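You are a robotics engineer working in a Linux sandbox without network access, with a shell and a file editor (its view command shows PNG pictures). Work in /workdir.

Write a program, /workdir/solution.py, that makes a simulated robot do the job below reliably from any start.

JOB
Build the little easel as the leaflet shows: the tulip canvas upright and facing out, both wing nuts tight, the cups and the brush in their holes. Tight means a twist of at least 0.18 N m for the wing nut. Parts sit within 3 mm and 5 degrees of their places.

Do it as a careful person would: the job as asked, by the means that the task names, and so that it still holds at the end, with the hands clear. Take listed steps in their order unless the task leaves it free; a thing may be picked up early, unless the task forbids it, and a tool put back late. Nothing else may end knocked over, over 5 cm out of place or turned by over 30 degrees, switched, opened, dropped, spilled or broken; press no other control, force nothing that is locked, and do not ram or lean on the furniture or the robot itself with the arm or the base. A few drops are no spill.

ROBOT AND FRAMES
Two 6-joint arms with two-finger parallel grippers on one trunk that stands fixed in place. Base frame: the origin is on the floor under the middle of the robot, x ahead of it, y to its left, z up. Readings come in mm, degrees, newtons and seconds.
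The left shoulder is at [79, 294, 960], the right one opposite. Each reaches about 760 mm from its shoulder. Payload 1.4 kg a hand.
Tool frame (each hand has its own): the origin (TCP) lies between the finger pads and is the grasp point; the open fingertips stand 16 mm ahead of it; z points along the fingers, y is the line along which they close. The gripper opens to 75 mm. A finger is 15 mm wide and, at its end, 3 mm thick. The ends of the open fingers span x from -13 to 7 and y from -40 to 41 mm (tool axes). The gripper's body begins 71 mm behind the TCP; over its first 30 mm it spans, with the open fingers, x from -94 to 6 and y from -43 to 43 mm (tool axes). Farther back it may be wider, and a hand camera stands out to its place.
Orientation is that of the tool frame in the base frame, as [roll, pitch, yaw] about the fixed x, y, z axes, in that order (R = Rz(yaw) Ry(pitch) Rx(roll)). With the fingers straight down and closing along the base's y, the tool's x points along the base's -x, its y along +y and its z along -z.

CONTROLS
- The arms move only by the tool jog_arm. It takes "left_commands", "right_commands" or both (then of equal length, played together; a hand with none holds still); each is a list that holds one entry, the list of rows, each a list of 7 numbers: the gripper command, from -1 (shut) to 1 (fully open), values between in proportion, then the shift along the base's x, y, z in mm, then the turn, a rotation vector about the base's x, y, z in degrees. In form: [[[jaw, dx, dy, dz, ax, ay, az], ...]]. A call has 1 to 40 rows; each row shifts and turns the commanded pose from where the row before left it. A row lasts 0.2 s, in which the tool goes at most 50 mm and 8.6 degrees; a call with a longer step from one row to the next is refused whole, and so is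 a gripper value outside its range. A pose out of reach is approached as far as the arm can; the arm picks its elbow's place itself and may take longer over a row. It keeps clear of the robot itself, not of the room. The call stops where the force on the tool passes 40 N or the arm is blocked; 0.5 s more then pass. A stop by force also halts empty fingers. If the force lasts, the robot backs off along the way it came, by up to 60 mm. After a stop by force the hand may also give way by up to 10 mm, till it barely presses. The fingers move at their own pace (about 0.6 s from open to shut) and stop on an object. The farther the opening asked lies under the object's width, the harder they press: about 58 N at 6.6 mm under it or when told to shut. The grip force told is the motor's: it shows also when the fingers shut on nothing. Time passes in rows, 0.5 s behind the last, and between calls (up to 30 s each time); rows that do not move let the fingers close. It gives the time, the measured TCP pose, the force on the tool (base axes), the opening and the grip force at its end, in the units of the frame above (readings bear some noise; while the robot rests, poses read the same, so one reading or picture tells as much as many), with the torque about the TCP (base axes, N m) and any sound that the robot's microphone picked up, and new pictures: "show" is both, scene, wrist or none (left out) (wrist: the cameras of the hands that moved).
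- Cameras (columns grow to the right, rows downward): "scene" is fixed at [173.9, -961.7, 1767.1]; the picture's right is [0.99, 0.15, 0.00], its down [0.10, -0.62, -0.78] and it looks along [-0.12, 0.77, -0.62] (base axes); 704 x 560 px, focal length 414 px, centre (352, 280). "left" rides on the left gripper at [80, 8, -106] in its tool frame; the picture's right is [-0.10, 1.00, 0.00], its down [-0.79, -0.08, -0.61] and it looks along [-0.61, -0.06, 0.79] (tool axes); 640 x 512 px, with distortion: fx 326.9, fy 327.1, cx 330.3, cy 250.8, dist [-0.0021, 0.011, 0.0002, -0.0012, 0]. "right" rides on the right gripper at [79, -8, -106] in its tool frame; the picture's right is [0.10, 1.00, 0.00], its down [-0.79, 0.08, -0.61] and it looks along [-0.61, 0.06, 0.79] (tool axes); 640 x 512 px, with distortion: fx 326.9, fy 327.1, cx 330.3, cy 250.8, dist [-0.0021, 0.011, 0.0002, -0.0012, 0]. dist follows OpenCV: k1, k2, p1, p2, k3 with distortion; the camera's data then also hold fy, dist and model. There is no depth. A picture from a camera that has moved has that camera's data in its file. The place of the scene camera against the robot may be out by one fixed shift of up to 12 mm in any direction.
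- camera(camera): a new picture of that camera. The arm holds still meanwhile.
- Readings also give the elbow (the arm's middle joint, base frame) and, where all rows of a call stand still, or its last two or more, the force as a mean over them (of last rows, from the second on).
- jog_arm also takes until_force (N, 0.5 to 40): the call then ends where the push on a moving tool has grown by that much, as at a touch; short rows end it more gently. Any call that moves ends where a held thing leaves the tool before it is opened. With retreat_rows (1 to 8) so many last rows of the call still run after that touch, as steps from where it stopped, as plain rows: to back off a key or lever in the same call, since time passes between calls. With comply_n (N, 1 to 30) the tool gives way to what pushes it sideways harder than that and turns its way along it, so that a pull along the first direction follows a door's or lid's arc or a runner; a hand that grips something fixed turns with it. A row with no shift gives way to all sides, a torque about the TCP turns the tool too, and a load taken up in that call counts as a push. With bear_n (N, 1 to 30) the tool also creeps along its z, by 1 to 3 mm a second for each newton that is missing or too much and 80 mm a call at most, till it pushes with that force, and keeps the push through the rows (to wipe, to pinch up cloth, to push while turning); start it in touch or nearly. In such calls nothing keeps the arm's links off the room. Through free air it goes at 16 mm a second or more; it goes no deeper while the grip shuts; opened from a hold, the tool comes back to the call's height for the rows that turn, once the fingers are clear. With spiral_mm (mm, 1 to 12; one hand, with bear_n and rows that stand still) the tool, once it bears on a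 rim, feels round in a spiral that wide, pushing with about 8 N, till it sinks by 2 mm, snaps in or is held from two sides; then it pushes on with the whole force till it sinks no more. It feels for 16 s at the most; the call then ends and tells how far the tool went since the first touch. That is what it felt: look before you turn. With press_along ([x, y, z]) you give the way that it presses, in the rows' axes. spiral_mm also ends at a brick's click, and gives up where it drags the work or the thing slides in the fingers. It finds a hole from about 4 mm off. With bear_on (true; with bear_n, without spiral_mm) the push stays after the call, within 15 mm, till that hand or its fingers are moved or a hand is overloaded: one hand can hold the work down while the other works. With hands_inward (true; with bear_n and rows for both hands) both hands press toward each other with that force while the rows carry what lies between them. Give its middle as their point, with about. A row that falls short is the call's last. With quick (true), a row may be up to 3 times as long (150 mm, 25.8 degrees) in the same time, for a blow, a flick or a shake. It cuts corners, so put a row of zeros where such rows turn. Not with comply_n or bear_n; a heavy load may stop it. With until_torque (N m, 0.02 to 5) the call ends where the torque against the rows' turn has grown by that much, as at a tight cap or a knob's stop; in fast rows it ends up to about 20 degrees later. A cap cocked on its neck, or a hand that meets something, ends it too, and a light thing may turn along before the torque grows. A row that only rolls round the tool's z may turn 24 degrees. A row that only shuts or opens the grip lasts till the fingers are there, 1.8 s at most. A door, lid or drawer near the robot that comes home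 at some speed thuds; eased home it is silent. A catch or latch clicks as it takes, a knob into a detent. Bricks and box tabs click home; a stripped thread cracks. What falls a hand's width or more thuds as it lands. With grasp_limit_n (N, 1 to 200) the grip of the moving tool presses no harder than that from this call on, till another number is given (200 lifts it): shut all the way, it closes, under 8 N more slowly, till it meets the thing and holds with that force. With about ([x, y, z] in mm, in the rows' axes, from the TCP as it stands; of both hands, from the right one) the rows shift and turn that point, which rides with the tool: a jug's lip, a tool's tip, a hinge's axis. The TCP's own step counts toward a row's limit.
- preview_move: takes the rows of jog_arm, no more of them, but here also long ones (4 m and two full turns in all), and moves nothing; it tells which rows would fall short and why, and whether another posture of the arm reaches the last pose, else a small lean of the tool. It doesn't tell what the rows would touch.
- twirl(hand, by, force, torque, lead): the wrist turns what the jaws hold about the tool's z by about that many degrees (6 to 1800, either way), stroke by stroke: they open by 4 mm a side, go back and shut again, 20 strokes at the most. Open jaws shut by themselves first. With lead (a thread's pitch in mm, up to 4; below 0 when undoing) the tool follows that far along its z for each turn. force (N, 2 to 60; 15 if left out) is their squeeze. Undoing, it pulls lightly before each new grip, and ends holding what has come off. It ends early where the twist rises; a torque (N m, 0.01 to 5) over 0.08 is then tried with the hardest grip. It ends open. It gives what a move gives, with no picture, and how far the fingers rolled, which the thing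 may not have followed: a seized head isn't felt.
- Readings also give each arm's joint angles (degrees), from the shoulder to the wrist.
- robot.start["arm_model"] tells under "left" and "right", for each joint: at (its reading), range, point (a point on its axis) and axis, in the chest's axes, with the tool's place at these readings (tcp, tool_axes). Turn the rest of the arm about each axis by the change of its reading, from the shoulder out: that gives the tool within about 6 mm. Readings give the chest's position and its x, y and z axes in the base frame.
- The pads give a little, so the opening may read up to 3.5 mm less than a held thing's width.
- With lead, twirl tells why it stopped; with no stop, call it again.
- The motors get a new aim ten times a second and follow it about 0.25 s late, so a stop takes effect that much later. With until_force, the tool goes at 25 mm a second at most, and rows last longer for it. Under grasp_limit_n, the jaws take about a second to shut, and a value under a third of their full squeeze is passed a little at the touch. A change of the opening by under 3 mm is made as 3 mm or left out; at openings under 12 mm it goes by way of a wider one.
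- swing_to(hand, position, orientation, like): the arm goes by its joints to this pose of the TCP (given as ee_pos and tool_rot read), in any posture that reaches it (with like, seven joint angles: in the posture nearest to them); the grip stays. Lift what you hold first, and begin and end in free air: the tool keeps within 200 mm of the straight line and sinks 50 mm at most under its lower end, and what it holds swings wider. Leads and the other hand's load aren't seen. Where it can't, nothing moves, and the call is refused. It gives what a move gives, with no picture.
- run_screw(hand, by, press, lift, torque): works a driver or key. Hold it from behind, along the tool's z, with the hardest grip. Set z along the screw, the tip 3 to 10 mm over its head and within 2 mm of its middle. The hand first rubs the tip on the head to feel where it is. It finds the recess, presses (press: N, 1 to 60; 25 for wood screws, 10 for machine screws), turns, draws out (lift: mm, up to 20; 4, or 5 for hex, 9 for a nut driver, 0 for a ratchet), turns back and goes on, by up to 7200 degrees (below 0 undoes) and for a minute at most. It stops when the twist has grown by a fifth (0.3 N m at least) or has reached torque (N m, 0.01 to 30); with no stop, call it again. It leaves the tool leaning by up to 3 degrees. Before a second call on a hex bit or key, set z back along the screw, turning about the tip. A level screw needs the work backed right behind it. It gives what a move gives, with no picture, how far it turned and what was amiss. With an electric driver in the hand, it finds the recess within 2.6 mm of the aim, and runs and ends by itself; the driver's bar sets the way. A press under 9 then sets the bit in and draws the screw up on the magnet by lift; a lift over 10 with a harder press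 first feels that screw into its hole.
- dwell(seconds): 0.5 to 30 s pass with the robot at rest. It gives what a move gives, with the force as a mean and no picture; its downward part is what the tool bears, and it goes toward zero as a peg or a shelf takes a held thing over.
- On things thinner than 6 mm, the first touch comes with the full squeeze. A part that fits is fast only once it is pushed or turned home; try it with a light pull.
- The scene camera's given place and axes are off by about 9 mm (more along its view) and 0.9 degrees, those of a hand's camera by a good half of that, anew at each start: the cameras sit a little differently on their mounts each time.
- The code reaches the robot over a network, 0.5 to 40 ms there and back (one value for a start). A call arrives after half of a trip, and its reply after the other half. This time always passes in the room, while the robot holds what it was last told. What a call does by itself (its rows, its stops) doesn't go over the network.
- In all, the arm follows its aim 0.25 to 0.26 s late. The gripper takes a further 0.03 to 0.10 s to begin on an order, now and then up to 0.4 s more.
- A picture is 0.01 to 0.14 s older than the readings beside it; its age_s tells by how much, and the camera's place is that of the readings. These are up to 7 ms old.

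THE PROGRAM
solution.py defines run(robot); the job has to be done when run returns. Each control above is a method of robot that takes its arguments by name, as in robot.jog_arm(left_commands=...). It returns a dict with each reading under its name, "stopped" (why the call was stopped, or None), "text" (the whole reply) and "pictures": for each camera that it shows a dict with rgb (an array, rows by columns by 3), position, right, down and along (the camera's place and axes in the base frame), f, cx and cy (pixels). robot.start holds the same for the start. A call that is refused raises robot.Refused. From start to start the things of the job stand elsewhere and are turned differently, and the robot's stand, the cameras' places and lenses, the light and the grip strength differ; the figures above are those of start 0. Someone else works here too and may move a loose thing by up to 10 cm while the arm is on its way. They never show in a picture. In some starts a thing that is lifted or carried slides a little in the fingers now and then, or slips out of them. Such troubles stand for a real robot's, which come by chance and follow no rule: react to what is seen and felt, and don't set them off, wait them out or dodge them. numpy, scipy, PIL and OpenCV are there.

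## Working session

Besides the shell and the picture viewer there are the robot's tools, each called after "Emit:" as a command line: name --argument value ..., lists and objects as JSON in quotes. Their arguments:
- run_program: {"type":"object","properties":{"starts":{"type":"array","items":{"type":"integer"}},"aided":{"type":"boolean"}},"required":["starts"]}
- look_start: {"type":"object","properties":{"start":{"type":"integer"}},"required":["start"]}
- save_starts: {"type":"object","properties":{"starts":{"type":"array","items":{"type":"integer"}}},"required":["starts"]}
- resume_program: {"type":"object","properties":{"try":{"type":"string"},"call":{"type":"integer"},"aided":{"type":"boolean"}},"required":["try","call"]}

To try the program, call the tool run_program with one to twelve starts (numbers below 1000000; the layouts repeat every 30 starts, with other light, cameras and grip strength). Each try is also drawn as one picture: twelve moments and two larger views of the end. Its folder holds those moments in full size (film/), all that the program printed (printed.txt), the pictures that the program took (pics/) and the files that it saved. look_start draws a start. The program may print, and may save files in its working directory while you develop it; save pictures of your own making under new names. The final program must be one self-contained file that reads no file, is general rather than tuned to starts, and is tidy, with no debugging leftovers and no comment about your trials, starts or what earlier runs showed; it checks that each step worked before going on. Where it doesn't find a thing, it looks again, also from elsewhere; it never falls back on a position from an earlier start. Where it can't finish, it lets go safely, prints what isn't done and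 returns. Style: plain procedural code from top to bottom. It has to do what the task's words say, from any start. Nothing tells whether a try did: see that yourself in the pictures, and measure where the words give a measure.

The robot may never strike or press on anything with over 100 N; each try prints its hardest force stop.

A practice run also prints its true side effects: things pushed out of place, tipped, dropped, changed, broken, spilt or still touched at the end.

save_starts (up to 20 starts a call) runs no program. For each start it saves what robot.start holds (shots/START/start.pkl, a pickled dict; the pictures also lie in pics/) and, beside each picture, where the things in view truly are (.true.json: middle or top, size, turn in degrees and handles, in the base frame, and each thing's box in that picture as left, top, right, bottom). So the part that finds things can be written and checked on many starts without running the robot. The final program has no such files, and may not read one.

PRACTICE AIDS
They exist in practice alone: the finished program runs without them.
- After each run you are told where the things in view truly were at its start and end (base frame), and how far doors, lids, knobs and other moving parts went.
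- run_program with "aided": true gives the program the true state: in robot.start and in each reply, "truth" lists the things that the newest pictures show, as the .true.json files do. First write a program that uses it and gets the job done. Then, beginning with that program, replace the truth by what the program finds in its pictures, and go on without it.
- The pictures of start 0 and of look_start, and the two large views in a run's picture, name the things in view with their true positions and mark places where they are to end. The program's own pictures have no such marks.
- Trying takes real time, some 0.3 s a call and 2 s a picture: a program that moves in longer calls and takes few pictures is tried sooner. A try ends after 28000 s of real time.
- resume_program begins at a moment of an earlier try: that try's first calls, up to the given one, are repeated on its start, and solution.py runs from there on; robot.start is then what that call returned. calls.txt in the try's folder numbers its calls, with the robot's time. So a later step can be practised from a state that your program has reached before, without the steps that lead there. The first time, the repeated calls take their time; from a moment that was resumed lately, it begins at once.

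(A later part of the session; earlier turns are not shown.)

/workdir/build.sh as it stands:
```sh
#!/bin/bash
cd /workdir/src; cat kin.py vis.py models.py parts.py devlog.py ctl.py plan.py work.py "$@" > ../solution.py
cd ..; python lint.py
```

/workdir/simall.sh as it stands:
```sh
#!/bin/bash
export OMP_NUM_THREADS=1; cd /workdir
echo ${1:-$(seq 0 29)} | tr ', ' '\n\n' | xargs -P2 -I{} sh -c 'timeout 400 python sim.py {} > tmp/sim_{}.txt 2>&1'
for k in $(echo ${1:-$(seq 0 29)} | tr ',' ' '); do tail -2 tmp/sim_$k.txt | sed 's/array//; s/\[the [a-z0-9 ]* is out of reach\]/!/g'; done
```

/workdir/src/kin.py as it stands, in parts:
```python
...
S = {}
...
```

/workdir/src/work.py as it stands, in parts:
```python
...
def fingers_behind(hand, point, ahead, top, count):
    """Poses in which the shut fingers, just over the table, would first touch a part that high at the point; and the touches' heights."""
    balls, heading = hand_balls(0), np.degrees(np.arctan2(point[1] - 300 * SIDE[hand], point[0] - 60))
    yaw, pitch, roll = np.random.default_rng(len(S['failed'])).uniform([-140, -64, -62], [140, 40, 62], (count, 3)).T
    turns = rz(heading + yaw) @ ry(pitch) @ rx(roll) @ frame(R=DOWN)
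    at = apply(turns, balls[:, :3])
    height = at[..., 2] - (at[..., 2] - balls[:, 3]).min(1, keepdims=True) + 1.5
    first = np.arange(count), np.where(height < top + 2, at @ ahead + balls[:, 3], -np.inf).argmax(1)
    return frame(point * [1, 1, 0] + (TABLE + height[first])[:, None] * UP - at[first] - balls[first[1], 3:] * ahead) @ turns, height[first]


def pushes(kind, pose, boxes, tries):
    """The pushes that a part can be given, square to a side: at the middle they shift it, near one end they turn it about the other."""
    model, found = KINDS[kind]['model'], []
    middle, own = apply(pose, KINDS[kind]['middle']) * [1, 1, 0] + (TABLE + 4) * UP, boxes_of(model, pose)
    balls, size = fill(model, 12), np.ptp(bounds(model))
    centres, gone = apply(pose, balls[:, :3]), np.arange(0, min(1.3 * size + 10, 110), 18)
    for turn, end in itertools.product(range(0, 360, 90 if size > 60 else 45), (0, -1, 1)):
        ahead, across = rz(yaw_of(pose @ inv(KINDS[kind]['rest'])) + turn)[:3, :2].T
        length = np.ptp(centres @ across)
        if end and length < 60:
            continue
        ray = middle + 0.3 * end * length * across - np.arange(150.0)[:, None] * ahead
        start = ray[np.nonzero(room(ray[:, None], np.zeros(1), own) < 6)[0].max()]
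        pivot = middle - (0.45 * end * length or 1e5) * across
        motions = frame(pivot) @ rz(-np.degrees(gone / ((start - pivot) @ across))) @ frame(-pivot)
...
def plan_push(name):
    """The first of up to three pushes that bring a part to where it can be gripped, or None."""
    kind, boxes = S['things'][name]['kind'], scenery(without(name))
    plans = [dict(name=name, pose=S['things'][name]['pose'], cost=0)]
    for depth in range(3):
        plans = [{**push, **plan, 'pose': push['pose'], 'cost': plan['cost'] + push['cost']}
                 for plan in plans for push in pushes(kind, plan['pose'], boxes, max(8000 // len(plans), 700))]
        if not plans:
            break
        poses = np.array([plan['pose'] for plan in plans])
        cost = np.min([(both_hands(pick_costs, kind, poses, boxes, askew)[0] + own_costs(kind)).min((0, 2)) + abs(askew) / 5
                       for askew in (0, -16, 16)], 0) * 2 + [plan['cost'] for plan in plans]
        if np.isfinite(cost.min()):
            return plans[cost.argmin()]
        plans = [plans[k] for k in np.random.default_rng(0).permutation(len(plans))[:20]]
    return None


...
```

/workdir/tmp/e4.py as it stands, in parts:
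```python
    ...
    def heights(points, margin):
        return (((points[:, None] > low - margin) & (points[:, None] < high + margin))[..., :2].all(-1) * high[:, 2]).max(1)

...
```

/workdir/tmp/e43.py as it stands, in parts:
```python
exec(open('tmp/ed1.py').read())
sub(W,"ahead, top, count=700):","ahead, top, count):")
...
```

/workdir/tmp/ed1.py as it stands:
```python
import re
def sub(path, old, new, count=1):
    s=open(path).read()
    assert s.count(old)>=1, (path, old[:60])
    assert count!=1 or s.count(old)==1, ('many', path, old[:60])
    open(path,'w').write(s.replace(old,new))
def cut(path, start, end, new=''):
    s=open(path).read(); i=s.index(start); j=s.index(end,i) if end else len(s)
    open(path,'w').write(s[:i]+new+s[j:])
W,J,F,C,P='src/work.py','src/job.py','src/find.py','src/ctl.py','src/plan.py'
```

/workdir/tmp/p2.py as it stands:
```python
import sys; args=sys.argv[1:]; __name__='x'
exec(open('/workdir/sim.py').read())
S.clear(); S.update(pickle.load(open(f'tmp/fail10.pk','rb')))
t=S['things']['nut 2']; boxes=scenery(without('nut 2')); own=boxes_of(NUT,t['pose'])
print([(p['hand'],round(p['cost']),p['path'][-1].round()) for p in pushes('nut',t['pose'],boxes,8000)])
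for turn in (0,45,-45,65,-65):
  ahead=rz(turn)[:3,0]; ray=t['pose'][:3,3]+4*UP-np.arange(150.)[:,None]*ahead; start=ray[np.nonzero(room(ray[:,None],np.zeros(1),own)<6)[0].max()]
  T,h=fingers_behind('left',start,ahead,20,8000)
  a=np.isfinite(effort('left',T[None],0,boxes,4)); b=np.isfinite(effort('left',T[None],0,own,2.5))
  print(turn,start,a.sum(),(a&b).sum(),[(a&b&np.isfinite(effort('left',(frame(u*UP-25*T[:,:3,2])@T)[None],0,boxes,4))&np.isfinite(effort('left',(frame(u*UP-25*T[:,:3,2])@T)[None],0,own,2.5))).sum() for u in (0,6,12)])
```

```bash
cd /workdir && cat > tmp/e44.py <<'EOF'
exec(open('tmp/ed1.py').read())
sub(W,"""    yaw, pitch, roll = np.random.default_rng(len(S['failed'])).uniform([-140, -64, -62], [140, 40, 62], (count, 3)).T
""","""    yaw, pitch, roll, top = np.random.default_rng(len(S['failed'])).uniform([-140, -64, -62, 5], [140, 40, 62, top + 5], (count, 4)).T
""")
sub(W,"np.where(height < top + 2, at","np.where(height < top[:, None], at")
sub(W,"would first touch a part that high at the point; and the touches' heights.","would first touch a part up to that high at the point, and how high.")
sub(W,"90 if size > 60 else 45)","90 if size > 60 else 30)")
EOF
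python tmp/e44.py; ./build.sh find.py job.py; export OMP_NUM_THREADS=1; python tmp/p2.py; ./simall.sh 10,17,0,28 | cut -c1-460
```

```text
[('left', 6, array([12., 21.,  0.])), ('left', 6, array([21., 36.,  0.])), ('right', 6, array([12., 21.,  0.])), ('right', 7, array([21., 36.,  0.])), ('left', 6, array([-0., 24.,  0.])), ('left', 6, array([ 0., 42.,  0.])), ('right', 6, array([-0., 24.,  0.])), ('right', 6, array([ 0., 42.,  0.])), ('left', 6, array([-12.,  21.,   0.])), ('right', 6, array([-12.,  21.,   0.])), ('right', 6, array([-21.,  36.,   0.])), ('left', 6, array([-21.,  12.,   0.])), ('right', 6, array([-21.,  12.,   0.])), ('left', 6, array([-24.,  -0.,   0.])), ('right', 6, array([-24.,  -0.,   0.])), ('left', 6, array([-21., -12.,   0.])), ('right', 6, array([-21., -12.,   0.])), ('left', 6, array([-12., -21.,   0.])), ('left', 6, array([-21., -36.,   0.])), ('right', 6, array([-12., -21.,   0.])), ('right', 6, array([-21., -36.,   0.])), ('left', 5, array([  0., -24.,   0.])), ('left', 6, array([ -0., -42.,   0.])), ('right', 6, array([  0., -24.,   0.])), ('right', 6, array([ -0., -42.,   0.])), ('left', 6, array([ 12., -21.,   0.])), ('left', 6, array([ 21., -36.,   0.])), ('right', 6, array([ 12., -21.,   0.])), ('right', 6, array([ 21., -36.,   0.]))]
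0 [150. 121. 744.] 1 0 [np.int64(0), np.int64(0), np.int64(0)]
45 [159.39 110.39 744.  ] 11 4 [np.int64(3), np.int64(3), np.int64(3)]
-45 [159.39 131.61 744.  ] 17 6 [np.int64(6), np.int64(6), np.int64(6)]
65 [164.08 108.31 744.  ] 59 42 [np.int64(42), np.int64(39), np.int64(35)]
-65 [164.08 133.69 744.  ] 67 54 [np.int64(51), np.int64(51), np.int64(48)]
10 (([390.,  56.]), -90) mv(peg 1 r 9) slide uprL1 uprL2 pegR4 pinch3/inf mv(peg 2 l 9) pegL4 pinchinf/3 mv(ledge r 8) ledL4 canL1 claL2 mv(crossbar r 7) croR2 wasR4 wasR4 mv(nut 1 l 8) nutL2 mv(nut 2 l 6 DRAG[21. 36.]) mv(nut 2 l 8) nutL2 cupR1 cupR1 bruR1 47s
17 (([ 370., -156.]), -90) mv(nut 2 r 7) uprL2 mv(nut 2 l 7) mv(upright 2 r 21 DRAG[-3. 96.]) mv(upright 2 l 15 DRAG[  3. -96.]) mv(upright 2 l 13 DRAG[  1. -24.]) mv(upright 2 l 14 DRAG[  1. -42.]) mv(upright 2 r 8 DRAG[42.  1.]) mv(upright 2 l 6) uprL1 mv(peg 2 r 11) pegL4 pinch3/inf mv(cup 1 r 20) mv(peg 1 l 19 a-35) pegR6 pinchinf/4 mv(ledge r 8) ledR4 canR3 claR2 croR2 wasR3 wasR4 nutR3 nutR4 cupL1 cupR2 bruR1 277s
0 (([435.,  -4.]), -80) slide mv(peg 2 r 16 a-16) uprL1 uprL1 pegR5 pinch3/inf mv(ledge r 18) mv(peg 1 l 9) pegR4 pinchinf/3 ledR4 mv(canvas l 13 a3) canL1 claL3 croL3 wasR4 wasR5 nutL2 mv(nut 1 r 7 DRAG[-27. -32.]) mv(nut 1 r 13 a16) nutR3 cupR1 cupL2 bruR1 43s
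28 (([388.,  97.]), -90) slide uprL1 mv(upright 2 l 7 DRAG[60. -7.]) uprL2 mv(peg 2 l 9) pegL4 pinch3/inf mv(ledge r 23) mv(peg 1 l 16 a25) pegL4 pinchinf/3 ledR4 canL2 claL2 croL2 wasL5 wasR4 nutL2 nutL4 cupL1 cupR2 bruR1 60s
```

```bash
cd /workdir && sed -i 's/max(8000 \/\/ len(plans), 700)/max(24000 \/\/ len(plans) ** 2, 700)/' src/work.py; ./build.sh find.py job.py; ./simall.sh 17,5 | cut -c1-460; python -c "import ast;ast.parse(open('solution.py').read())"
```

```text
17 (([ 370., -156.]), -90) mv(nut 2 r 7) uprL2 mv(upright 2 r 22 DRAG[  1. -42.]) mv(upright 2 r 9 DRAG[60.  2.]) mv(upright 2 l 6) uprL1 mv(peg 2 r 11) pegL4 pinch3/inf mv(cup 1 r 25) mv(peg 1 l 19 a-35) pegR6 pinchinf/4 ledR10 canR3 claR2 croR2 wasR3 wasR4 nutR2 nutR4 cupL2 cupR2 bruR1 138s
5 (([392.,  95.]), -110) slide mv(nut 2 l 7) uprL2 mv(upright 2 l 6 DRAG[-1. 60.]) mv(upright 2 l 7) uprL2 mv(peg 1 l 8) pegL4 pinch3/inf mv(ledge r 17) mv(peg 2 r 10) pegR4 pinchinf/3 ledR3 canL2 claL3 mv(crossbar r 6) croR2 wasL5 wasR4 nutL3 nutL4 cupR1 cupL2 bruR1 60s
```

Emit:
run_program --starts '[23,15,12,29,10,5,18,0]' --aided true

```text
start 23: the program crashed; ended at 1563 s after 865 calls; force stops 0; side effects: hframe nut1 is still touched; picture: runs/040_start23/film.png
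truly, at the start (base frame, mm): easel base middle [390.0, 20.0, 753.0], turned -90.0 degrees; canvas ledge middle [403.0, -341.0, 753.0], turned 91.0 degrees; tulip canvas middle [475.0, 260.0, 790.0], turned -90.0 degrees; canvas clamp middle [387.0, 348.0, 746.0], turned -85.0 degrees; easel crossbar middle [265.0, -240.0, 746.0], turned -97.0 degrees; red paintbrush middle [465.0, -180.0, 809.0], turned -90.0 degrees; easel upright middle [299.0, 295.0, 748.0], turned 89.0 degrees; ledge peg middle [402.0, 195.0, 747.0], turned -142.0 degrees; dipper cup middle [520.0, -79.0, 761.0], turned 22.0 degrees; dipper cup middle [274.0, -393.0, 761.0], turned 113.0 degrees; wing nut middle [280.0, 19.0, 748.0], turned -83.0 degrees; leaflet middle [664.0, 32.0, 873.0], turned -92.0 degrees
truly, at the end (base frame, mm): easel base middle [394.0, 19.0, 753.0], turned -89.0 degrees; canvas ledge middle [419.0, 21.0, 811.0], turned -89.0 degrees; tulip canvas middle [412.0, 24.0, 857.0], turned -89.0 degrees; canvas clamp middle [417.0, 25.0, 908.0], turned -89.0 degrees; easel crossbar middle [433.0, 27.0, 935.0], turned -88.0 degrees; red paintbrush middle [465.0, -180.0, 809.0], turned -90.0 degrees; easel upright middle [432.0, -32.0, 853.0], turned 91.0 degrees; ledge peg middle [419.0, 76.0, 789.0], turned -90.0 degrees; washer middle [431.0, 82.0, 940.0], turned -32.0 degrees; dipper cup middle [520.0, -79.0, 761.0], turned 22.0 degrees; easel upright middle [430.0, 78.0, 849.0], turned 91.0 degrees; washer middle [434.0, -28.0, 944.0], turned -117.0 degrees; wing nut middle [431.0, 81.0, 949.0], turned -177.0 degrees; wing nut middle [434.0, -29.0, 956.0], turned -59.0 degrees; leaflet middle [664.0, 32.0, 873.0], turned -92.0 degrees
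Traceback (most recent call last):
  File "solution.py", line 2504, in run
    finish_step()
    ~~~~~~~~~~~^^
  File "solution.py", line 2489, in finish_step
    work_on()
    ~~~~~~~^^
  File "solution.py", line 2480, in work_on
    build(STEPS[S['done']])
    ~~~~~^^^^^^^^^^^^^^^^^^
  File "solution.py", line 2393, in build
    move = any_move(names, step)
  File "solution.py", line 1288, in any_move
    move = min((plan_move(name, step, keep_off) for name in names), key=lambda move: move['cost'])
ValueError: min() iterable argument is empty

start 15: the program ran to its end; ended at 2694 s after 1644 calls; force stops 2, the hardest at 47 N; side effects: none; picture: runs/040_start15/film.png
truly, at the start (base frame, mm): easel base middle [440.0, 120.0, 753.0], turned -90.0 degrees; canvas ledge middle [438.0, -138.0, 753.0], turned -96.0 degrees; tulip canvas middle [525.0, 360.0, 790.0], turned -90.0 degrees; canvas clamp middle [437.0, 377.0, 746.0], turned 87.0 degrees; easel crossbar middle [278.0, -228.0, 746.0], turned -152.0 degrees; red paintbrush middle [515.0, -80.0, 809.0], turned -90.0 degrees; easel upright middle [354.0, 381.0, 748.0], turned 94.0 degrees; ledge peg middle [288.0, 31.0, 747.0], turned 47.0 degrees; washer middle [515.0, -135.0, 757.0], turned -90.0 degrees; dipper cup middle [271.0, -116.0, 761.0], turned -108.0 degrees; easel upright middle [252.0, 355.0, 748.0], turned 73.0 degrees; ledge peg middle [569.0, 63.0, 747.0], turned 107.0 degrees; washer middle [515.0, -180.0, 757.0], turned -90.0 degrees; dipper cup middle [601.0, -222.0, 761.0], turned 170.0 degrees; wing nut middle [267.0, 120.0, 748.0], turned 157.0 degrees; wing nut middle [368.0, -312.0, 748.0], turned 39.0 degrees
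truly, at the end (base frame, mm): easel base middle [398.0, 46.0, 753.0], turned -87.0 degrees; canvas ledge middle [422.0, 47.0, 807.0], turned -86.0 degrees; tulip canvas middle [414.0, 44.0, 853.0], turned -86.0 degrees; canvas clamp middle [418.0, 47.0, 904.0], turned -87.0 degrees; easel crossbar middle [433.0, 47.0, 932.0], turned 94.0 degrees; easel upright middle [436.0, -7.0, 848.0], turned 94.0 degrees; washer middle [435.0, -7.0, 939.0], turned 175.0 degrees; dipper cup middle [265.0, -118.0, 761.0], turned -109.0 degrees; easel upright middle [429.0, 102.0, 848.0], turned 94.0 degrees; washer middle [430.0, 102.0, 939.0], turned -9.0 degrees; dipper cup middle [601.0, -222.0, 761.0], turned 170.0 degrees; wing nut middle [340.0, -139.0, 748.0], turned 99.0 degrees; wing nut middle [429.0, 102.0, 954.0], turned 3.0 degrees
Stopped because the nut 2 did not go in - still to be fitted: nut, nut, cup, cup, brush
calls 1644 cpu 167

start 12: the program ran to its end; ended at 2035 s after 559 calls; force stops 0; side effects: none; picture: runs/040_start12/film.png
truly, at the start (base frame, mm): easel base middle [442.0, 33.0, 753.0], turned -95.0 degrees; canvas ledge middle [453.0, -378.0, 753.0], turned -170.0 degrees; tulip canvas middle [525.0, 260.0, 790.0], turned -90.0 degrees; canvas clamp middle [425.0, 306.0, 746.0], turned -88.0 degrees; easel crossbar middle [387.0, -197.0, 746.0], turned -70.0 degrees; red paintbrush middle [515.0, -180.0, 809.0], turned -90.0 degrees; easel upright middle [355.0, 288.0, 748.0], turned 90.0 degrees; ledge peg middle [604.0, 104.0, 747.0], turned -9.0 degrees; washer middle [515.0, -235.0, 757.0], turned -90.0 degrees; dipper cup middle [224.0, -307.0, 761.0], turned 78.0 degrees; easel upright middle [259.0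, 248.0, 748.0], turned 87.0 degrees; ledge peg middle [593.0, -50.0, 747.0], turned 120.0 degrees; washer middle [515.0, -280.0, 757.0], turned -90.0 degrees; dipper cup middle [309.0, -138.0, 761.0], turned -17.0 degrees; wing nut middle [276.0, -245.0, 748.0], turned 26.0 degrees; wing nut middle [218.0, 48.0, 748.0], turned 23.0 degrees
truly, at the end (base frame, mm): easel base middle [406.0, 22.0, 753.0], turned -105.0 degrees; canvas ledge middle [453.0, -378.0, 753.0], turned -170.0 degrees; tulip canvas middle [525.0, 260.0, 790.0], turned -90.0 degrees; canvas clamp middle [425.0, 306.0, 746.0], turned -88.0 degrees; easel crossbar middle [387.0, -197.0, 746.0], turned -70.0 degrees; red paintbrush middle [511.0, -184.0, 809.0], turned -90.0 degrees; easel upright middle [426.0, -40.0, 848.0], turned 75.0 degrees; ledge peg middle [609.0, 89.0, 747.0], turned 64.0 degrees; washer middle [515.0, -235.0, 757.0], turned -90.0 degrees; dipper cup middle [224.0, -307.0, 761.0], turned 78.0 degrees; easel upright middle [454.0, 66.0, 848.0], turned 75.0 degrees; ledge peg middle [648.0, -262.0, 747.0], turned -159.0 degrees; washer middle [515.0, -280.0, 757.0], turned -90.0 degrees
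Stopped because the left arm was stopped on its way - still to be fitted: peg, peg, ledge, canvas, clamp, crossbar, washer, washer, nut, nut, cup, cup, brush
calls 559 cpu 1354

start 29: the program ran to its end; ended at 1792 s after 687 calls; force stops 0; side effects: none; picture: runs/040_start29/film.png
truly, at the start (base frame, mm): easel base middle [490.0, 120.0, 753.0], turned -90.0 degrees; canvas ledge middle [499.0, -288.0, 753.0], turned 160.0 degrees; tulip canvas middle [575.0, 360.0, 790.0], turned -90.0 degrees; canvas clamp middle [714.0, 356.0, 746.0], turned 94.0 degrees; easel crossbar middle [426.0, -103.0, 746.0], turned -156.0 degrees; red paintbrush middle [565.0, -80.0, 809.0], turned -90.0 degrees; easel upright middle [433.0, 435.0, 748.0], turned 93.0 degrees; ledge peg middle [496.0, 367.0, 747.0], turned 12.0 degrees; washer middle [565.0, -135.0, 757.0], turned -90.0 degrees; dipper cup middle [298.0, -182.0, 761.0], turned 155.0 degrees; easel upright middle [307.0, 338.0, 748.0], turned 88.0 degrees; ledge peg middle [300.0, -2.0, 747.0], turned -9.0 degrees; washer middle [565.0, -180.0, 757.0], turned -90.0 degrees; dipper cup middle [637.0, 49.0, 761.0], turned -82.0 degrees; wing nut middle [369.0, 152.0, 748.0], turned -19.0 degrees
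truly, at the end (base frame, mm): easel base middle [403.0, 66.0, 753.0], turned -78.0 degrees; canvas ledge middle [427.0, 70.0, 808.0], turned -78.0 degrees; tulip canvas middle [387.0, 321.0, 746.0], turned 74.0 degrees; canvas clamp middle [714.0, 356.0, 746.0], turned 94.0 degrees; easel crossbar middle [397.0, -391.0, 746.0], turned -138.0 degrees; red paintbrush middle [565.0, -80.0, 809.0], turned -90.0 degrees; dipper cup middle [298.0, -182.0, 761.0], turned 155.0 degrees; washer middle [565.0, -180.0, 757.0], turned -90.0 degrees; dipper cup middle [637.0, 49.0, 761.0], turned -82.0 degrees; wing nut middle [521.0, -397.0, 748.0], turned 38.0 degrees
Stopped because the canvas was not found - still to be fitted: canvas, clamp, crossbar, washer, washer, nut, nut, cup, cup, brush
calls 687 cpu 410

start 10: the program ran to its end; ended at 238 s after 81 calls; force stops 0; side effects: none; picture: runs/040_start10/film.png
truly, at the start (base frame, mm): easel base middle [471.0, 70.0, 753.0], turned -86.0 degrees; canvas ledge middle [441.0, -352.0, 753.0], turned 15.0 degrees; tulip canvas middle [475.0, 310.0, 790.0], turned -90.0 degrees; canvas clamp middle [380.0, 350.0, 746.0], turned 89.0 degrees; easel crossbar middle [269.0, -129.0, 746.0], turned -24.0 degrees; red paintbrush middle [465.0, -130.0, 809.0], turned -90.0 degrees; easel upright middle [305.0, 338.0, 748.0], turned 90.0 degrees; ledge peg middle [339.0, 66.0, 747.0], turned -1.0 degrees; washer middle [474.0, -187.0, 757.0], turned -87.0 degrees; dipper cup middle [322.0, -221.0, 761.0], turned -3.0 degrees; easel upright middle [230.0, 369.0, 748.0], turned 85.0 degrees; ledge peg middle [272.0, 63.0, 747.0], turned 132.0 degrees; washer middle [465.0, -230.0, 757.0],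 turned -90.0 degrees; dipper cup middle [537.0, -236.0, 761.0], turned 31.0 degrees; wing nut middle [194.0, 53.0, 748.0], turned -7.0 degrees; leaflet middle [699.0, 94.0, 873.0], turned -86.0 degrees
truly, at the end (base frame, mm): easel base middle [471.0, 70.0, 753.0], turned -86.0 degrees; canvas ledge middle [441.0, -352.0, 753.0], turned 15.0 degrees; tulip canvas middle [475.0, 310.0, 790.0], turned -90.0 degrees; canvas clamp middle [380.0, 350.0, 746.0], turned 89.0 degrees; easel crossbar middle [269.0, -129.0, 746.0], turned -24.0 degrees; red paintbrush middle [465.0, -130.0, 809.0], turned -90.0 degrees; easel upright middle [305.0, 338.0, 748.0], turned 90.0 degrees; ledge peg middle [339.0, 66.0, 747.0], turned -1.0 degrees; washer middle [474.0, -187.0, 757.0], turned -87.0 degrees; dipper cup middle [322.0, -221.0, 761.0], turned -3.0 degrees; easel upright middle [230.0, 369.0, 748.0], turned 85.0 degrees; washer middle [465.0, -230.0, 757.0], turned -90.0 degrees; dipper cup middle [537.0, -236.0, 761.0], turned 31.0 degrees
Stopped because the nut 2 was not found - still to be fitted: upright, upright, peg, peg, ledge, canvas, clamp, crossbar, washer, washer, nut, nut, cup, cup, brush
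calls 81 cpu 89

start 5: the program crashed; ended at 1504 s after 761 calls; force stops 0; side effects: hframe nut1 is still touched; picture: runs/040_start5/film.png
truly, at the start (base frame, mm): easel base middle [423.0, 169.0, 753.0], turned -91.0 degrees; canvas ledge middle [390.0, -211.0, 753.0], turned 95.0 degrees; tulip canvas middle [475.0, 410.0, 790.0], turned -90.0 degrees; canvas clamp middle [384.0, 415.0, 746.0], turned -88.0 degrees; easel crossbar middle [249.0, -235.0, 746.0], turned -14.0 degrees; red paintbrush middle [465.0, -30.0, 809.0], turned -90.0 degrees; easel upright middle [294.0, 431.0, 748.0], turned 92.0 degrees; ledge peg middle [277.0, 245.0, 747.0], turned -64.0 degrees; washer middle [458.0, -87.0, 757.0], turned -87.0 degrees; dipper cup middle [201.0, 190.0, 761.0], turned -31.0 degrees; easel upright middle [177.0, 420.0, 748.0], turned 91.0 degrees; ledge peg middle [231.0, 44.0, 747.0], turned 92.0 degrees; washer middle [465.0, -130.0, 757.0], turned -90.0 degrees; dipper cup middle [539.0, -142.0, 761.0], turned -98.0 degrees; wing nut middle [536.0, -18.0, 748.0], turned 127.0 degrees; wing nut middle [278.0, -153.0, 748.0], turned 22.0 degrees
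truly, at the end (base frame, mm): easel base middle [387.0, 109.0, 753.0], turned -110.0 degrees; canvas ledge middle [410.0, 102.0, 813.0], turned -109.0 degrees; tulip canvas middle [402.0, 106.0, 858.0], turned -109.0 degrees; canvas clamp middle [406.0, 106.0, 909.0], turned -109.0 degrees; easel crossbar middle [420.0, 103.0, 937.0], turned 72.0 degrees; red paintbrush middle [465.0, -30.0, 809.0], turned -90.0 degrees; easel upright middle [402.0, 48.0, 855.0], turned 71.0 degrees; washer middle [401.0, 50.0, 946.0], turned -34.0 degrees; dipper cup middle [201.0, 190.0, 761.0], turned -31.0 degrees; easel upright middle [438.0, 152.0, 852.0], turned 70.0 degrees; washer middle [437.0, 154.0, 943.0], turned -164.0 degrees; dipper cup middle [539.0, -142.0, 761.0], turned -98.0 degrees; wing nut middle [437.0, 155.0, 952.0], turned -176.0 degrees; wing nut middle [402.0, 50.0, 960.0], turned 0.0 degrees; leaflet middle [676.0, 270.0, 873.0], turned -82.0 degrees
Traceback (most recent call last):
  File "solution.py", line 2504, in run
    finish_step()
    ~~~~~~~~~~~^^
  File "solution.py", line 2489, in finish_step
    work_on()
    ~~~~~~~^^
  File "solution.py", line 2480, in work_on
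    build(STEPS[S['done']])
    ~~~~~^^^^^^^^^^^^^^^^^^
  File "solution.py", line 2393, in build
    move = any_move(names, step)
  File "solution.py", line 1288, in any_move
    move = min((plan_move(name, step, keep_off) for name in names), key=lambda move: move['cost'])
ValueError: min() iterable argument is empty

start 18: the program crashed; ended at 1469 s after 791 calls; force stops 0; side effects: none; picture: runs/040_start18/film.png
truly, at the start (base frame, mm): easel base middle [566.0, -47.0, 753.0], turned 88.0 degrees; canvas ledge middle [503.0, -327.0, 753.0], turned -62.0 degrees; tulip canvas middle [625.0, 210.0, 790.0], turned -90.0 degrees; canvas clamp middle [545.0, 193.0, 746.0], turned -85.0 degrees; easel crossbar middle [408.0, -32.0, 746.0], turned 120.0 degrees; red paintbrush middle [615.0, -230.0, 809.0], turned -90.0 degrees; easel upright middle [463.0, 242.0, 748.0], turned 93.0 degrees; ledge peg middle [317.0, 15.0, 747.0], turned -7.0 degrees; washer middle [615.0, -285.0, 757.0], turned -90.0 degrees; dipper cup middle [387.0, -177.0, 761.0], turned -58.0 degrees; easel upright middle [337.0, 228.0, 748.0], turned 98.0 degrees; ledge peg middle [464.0, 114.0, 747.0], turned -92.0 degrees; washer middle [615.0, -330.0, 757.0], turned -90.0 degrees; dipper cup middle [388.0, -404.0, 761.0], turned -11.0 degrees; wing nut middle [406.0, -259.0, 748.0], turned 119.0 degrees; wing nut middle [340.0, 95.0, 748.0], turned -150.0 degrees
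truly, at the end (base frame, mm): easel base middle [402.0, -104.0, 753.0], turned -100.0 degrees; canvas ledge middle [426.0, -109.0, 807.0], turned -101.0 degrees; tulip canvas middle [419.0, -107.0, 853.0], turned -101.0 degrees; canvas clamp middle [422.0, -108.0, 904.0], turned -100.0 degrees; easel crossbar middle [438.0, -110.0, 932.0], turned 80.0 degrees; red paintbrush middle [615.0, -230.0, 809.0], turned -90.0 degrees; easel upright middle [427.0, -165.0, 848.0], turned 80.0 degrees; washer middle [427.0, -165.0, 939.0], turned -23.0 degrees; dipper cup middle [326.0, -512.0, 761.0], turned -124.0 degrees; easel upright middle [447.0, -57.0, 849.0], turned 78.0 degrees; washer middle [446.0, -57.0, 939.0], turned -9.0 degrees; dipper cup middle [388.0, -404.0, 761.0], turned -11.0 degrees; wing nut middle [447.0, -56.0, 948.0], turned -119.0 degrees; wing nut middle [573.0, -65.0, 746.0], turned 134.0 degrees; leaflet middle [829.0, -66.0, 873.0], turned -86.0 degrees
Traceback (most recent call last):
  File "solution.py", line 2504, in run
    finish_step()
    ~~~~~~~~~~~^^
  File "solution.py", line 2489, in finish_step
    work_on()
    ~~~~~~~^^
  File "solution.py", line 2480, in work_on
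    build(STEPS[S['done']])
    ~~~~~^^^^^^^^^^^^^^^^^^
  File "solution.py", line 2393, in build
    move = any_move(names, step)
  File "solution.py", line 1288, in any_move
    move = min((plan_move(name, step, keep_off) for name in names), key=lambda move: move['cost'])
ValueError: min() iterable argument is empty

start 0: the program crashed; ended at 2226 s after 1669 calls; force stops 0; side effects: hframe nut1 is still touched; picture: runs/040_start0/film.png
truly, at the start (base frame, mm): easel base middle [482.0, 7.0, 753.0], turned -89.0 degrees; canvas ledge middle [475.0, -245.0, 753.0], turned -88.0 degrees; tulip canvas middle [575.0, 260.0, 790.0], turned -90.0 degrees; canvas clamp middle [490.0, 239.0, 746.0], turned 73.0 degrees; easel crossbar middle [344.0, -123.0, 746.0], turned -68.0 degrees; red paintbrush middle [565.0, -180.0, 809.0], turned -90.0 degrees; easel upright middle [405.0, 288.0, 748.0], turned 90.0 degrees; ledge peg middle [503.0, 370.0, 747.0], turned 92.0 degrees; washer middle [565.0, -235.0, 757.0], turned -90.0 degrees; dipper cup middle [622.0, 44.0, 761.0], turned -170.0 degrees; easel upright middle [333.0, 310.0, 748.0], turned 87.0 degrees; ledge peg middle [616.0, -47.0, 747.0], turned 160.0 degrees; washer middle [565.0, -280.0, 757.0], turned -90.0 degrees; dipper cup middle [301.0, -260.0, 761.0], turned 176.0 degrees; wing nut middle [303.0, 11.0, 748.0], turned 142.0 degrees; wing nut middle [633.0, -249.0, 748.0], turned -74.0 degrees
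truly, at the end (base frame, mm): easel base middle [427.0, -4.0, 753.0], turned -84.0 degrees; canvas ledge middle [450.0, -1.0, 809.0], turned -84.0 degrees; tulip canvas middle [440.0, -4.0, 855.0], turned -85.0 degrees; canvas clamp middle [443.0, 0.0, 906.0], turned -83.0 degrees; easel crossbar middle [457.0, 2.0, 934.0], turned -83.0 degrees; red paintbrush middle [565.0, -180.0, 809.0], turned -90.0 degrees; easel upright middle [453.0, 56.0, 849.0], turned 95.0 degrees; washer middle [450.0, 57.0, 940.0], turned -35.0 degrees; dipper cup middle [622.0, 44.0, 761.0], turned -170.0 degrees; easel upright middle [465.0, -54.0, 852.0], turned 97.0 degrees; washer middle [464.0, -53.0, 942.0], turned 55.0 degrees; dipper cup middle [301.0, -260.0, 761.0], turned 176.0 degrees; wing nut middle [450.0, 57.0, 949.0], turned 172.0 degrees; wing nut middle [463.0, -53.0, 957.0], turned -146.0 degrees; leaflet middle [784.0, -54.0, 873.0], turned -85.0 degrees
Traceback (most recent call last):
  File "solution.py", line 2504, in run
    finish_step()
    ~~~~~~~~~~~^^
  File "solution.py", line 2489, in finish_step
    work_on()
    ~~~~~~~^^
  File "solution.py", line 2480, in work_on
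    build(STEPS[S['done']])
    ~~~~~^^^^^^^^^^^^^^^^^^
  File "solution.py", line 2393, in build
    move = any_move(names, step)
  File "solution.py", line 1288, in any_move
    move = min((plan_move(name, step, keep_off) for name in names), key=lambda move: move['cost'])
ValueError: min() iterable argument is empty
```

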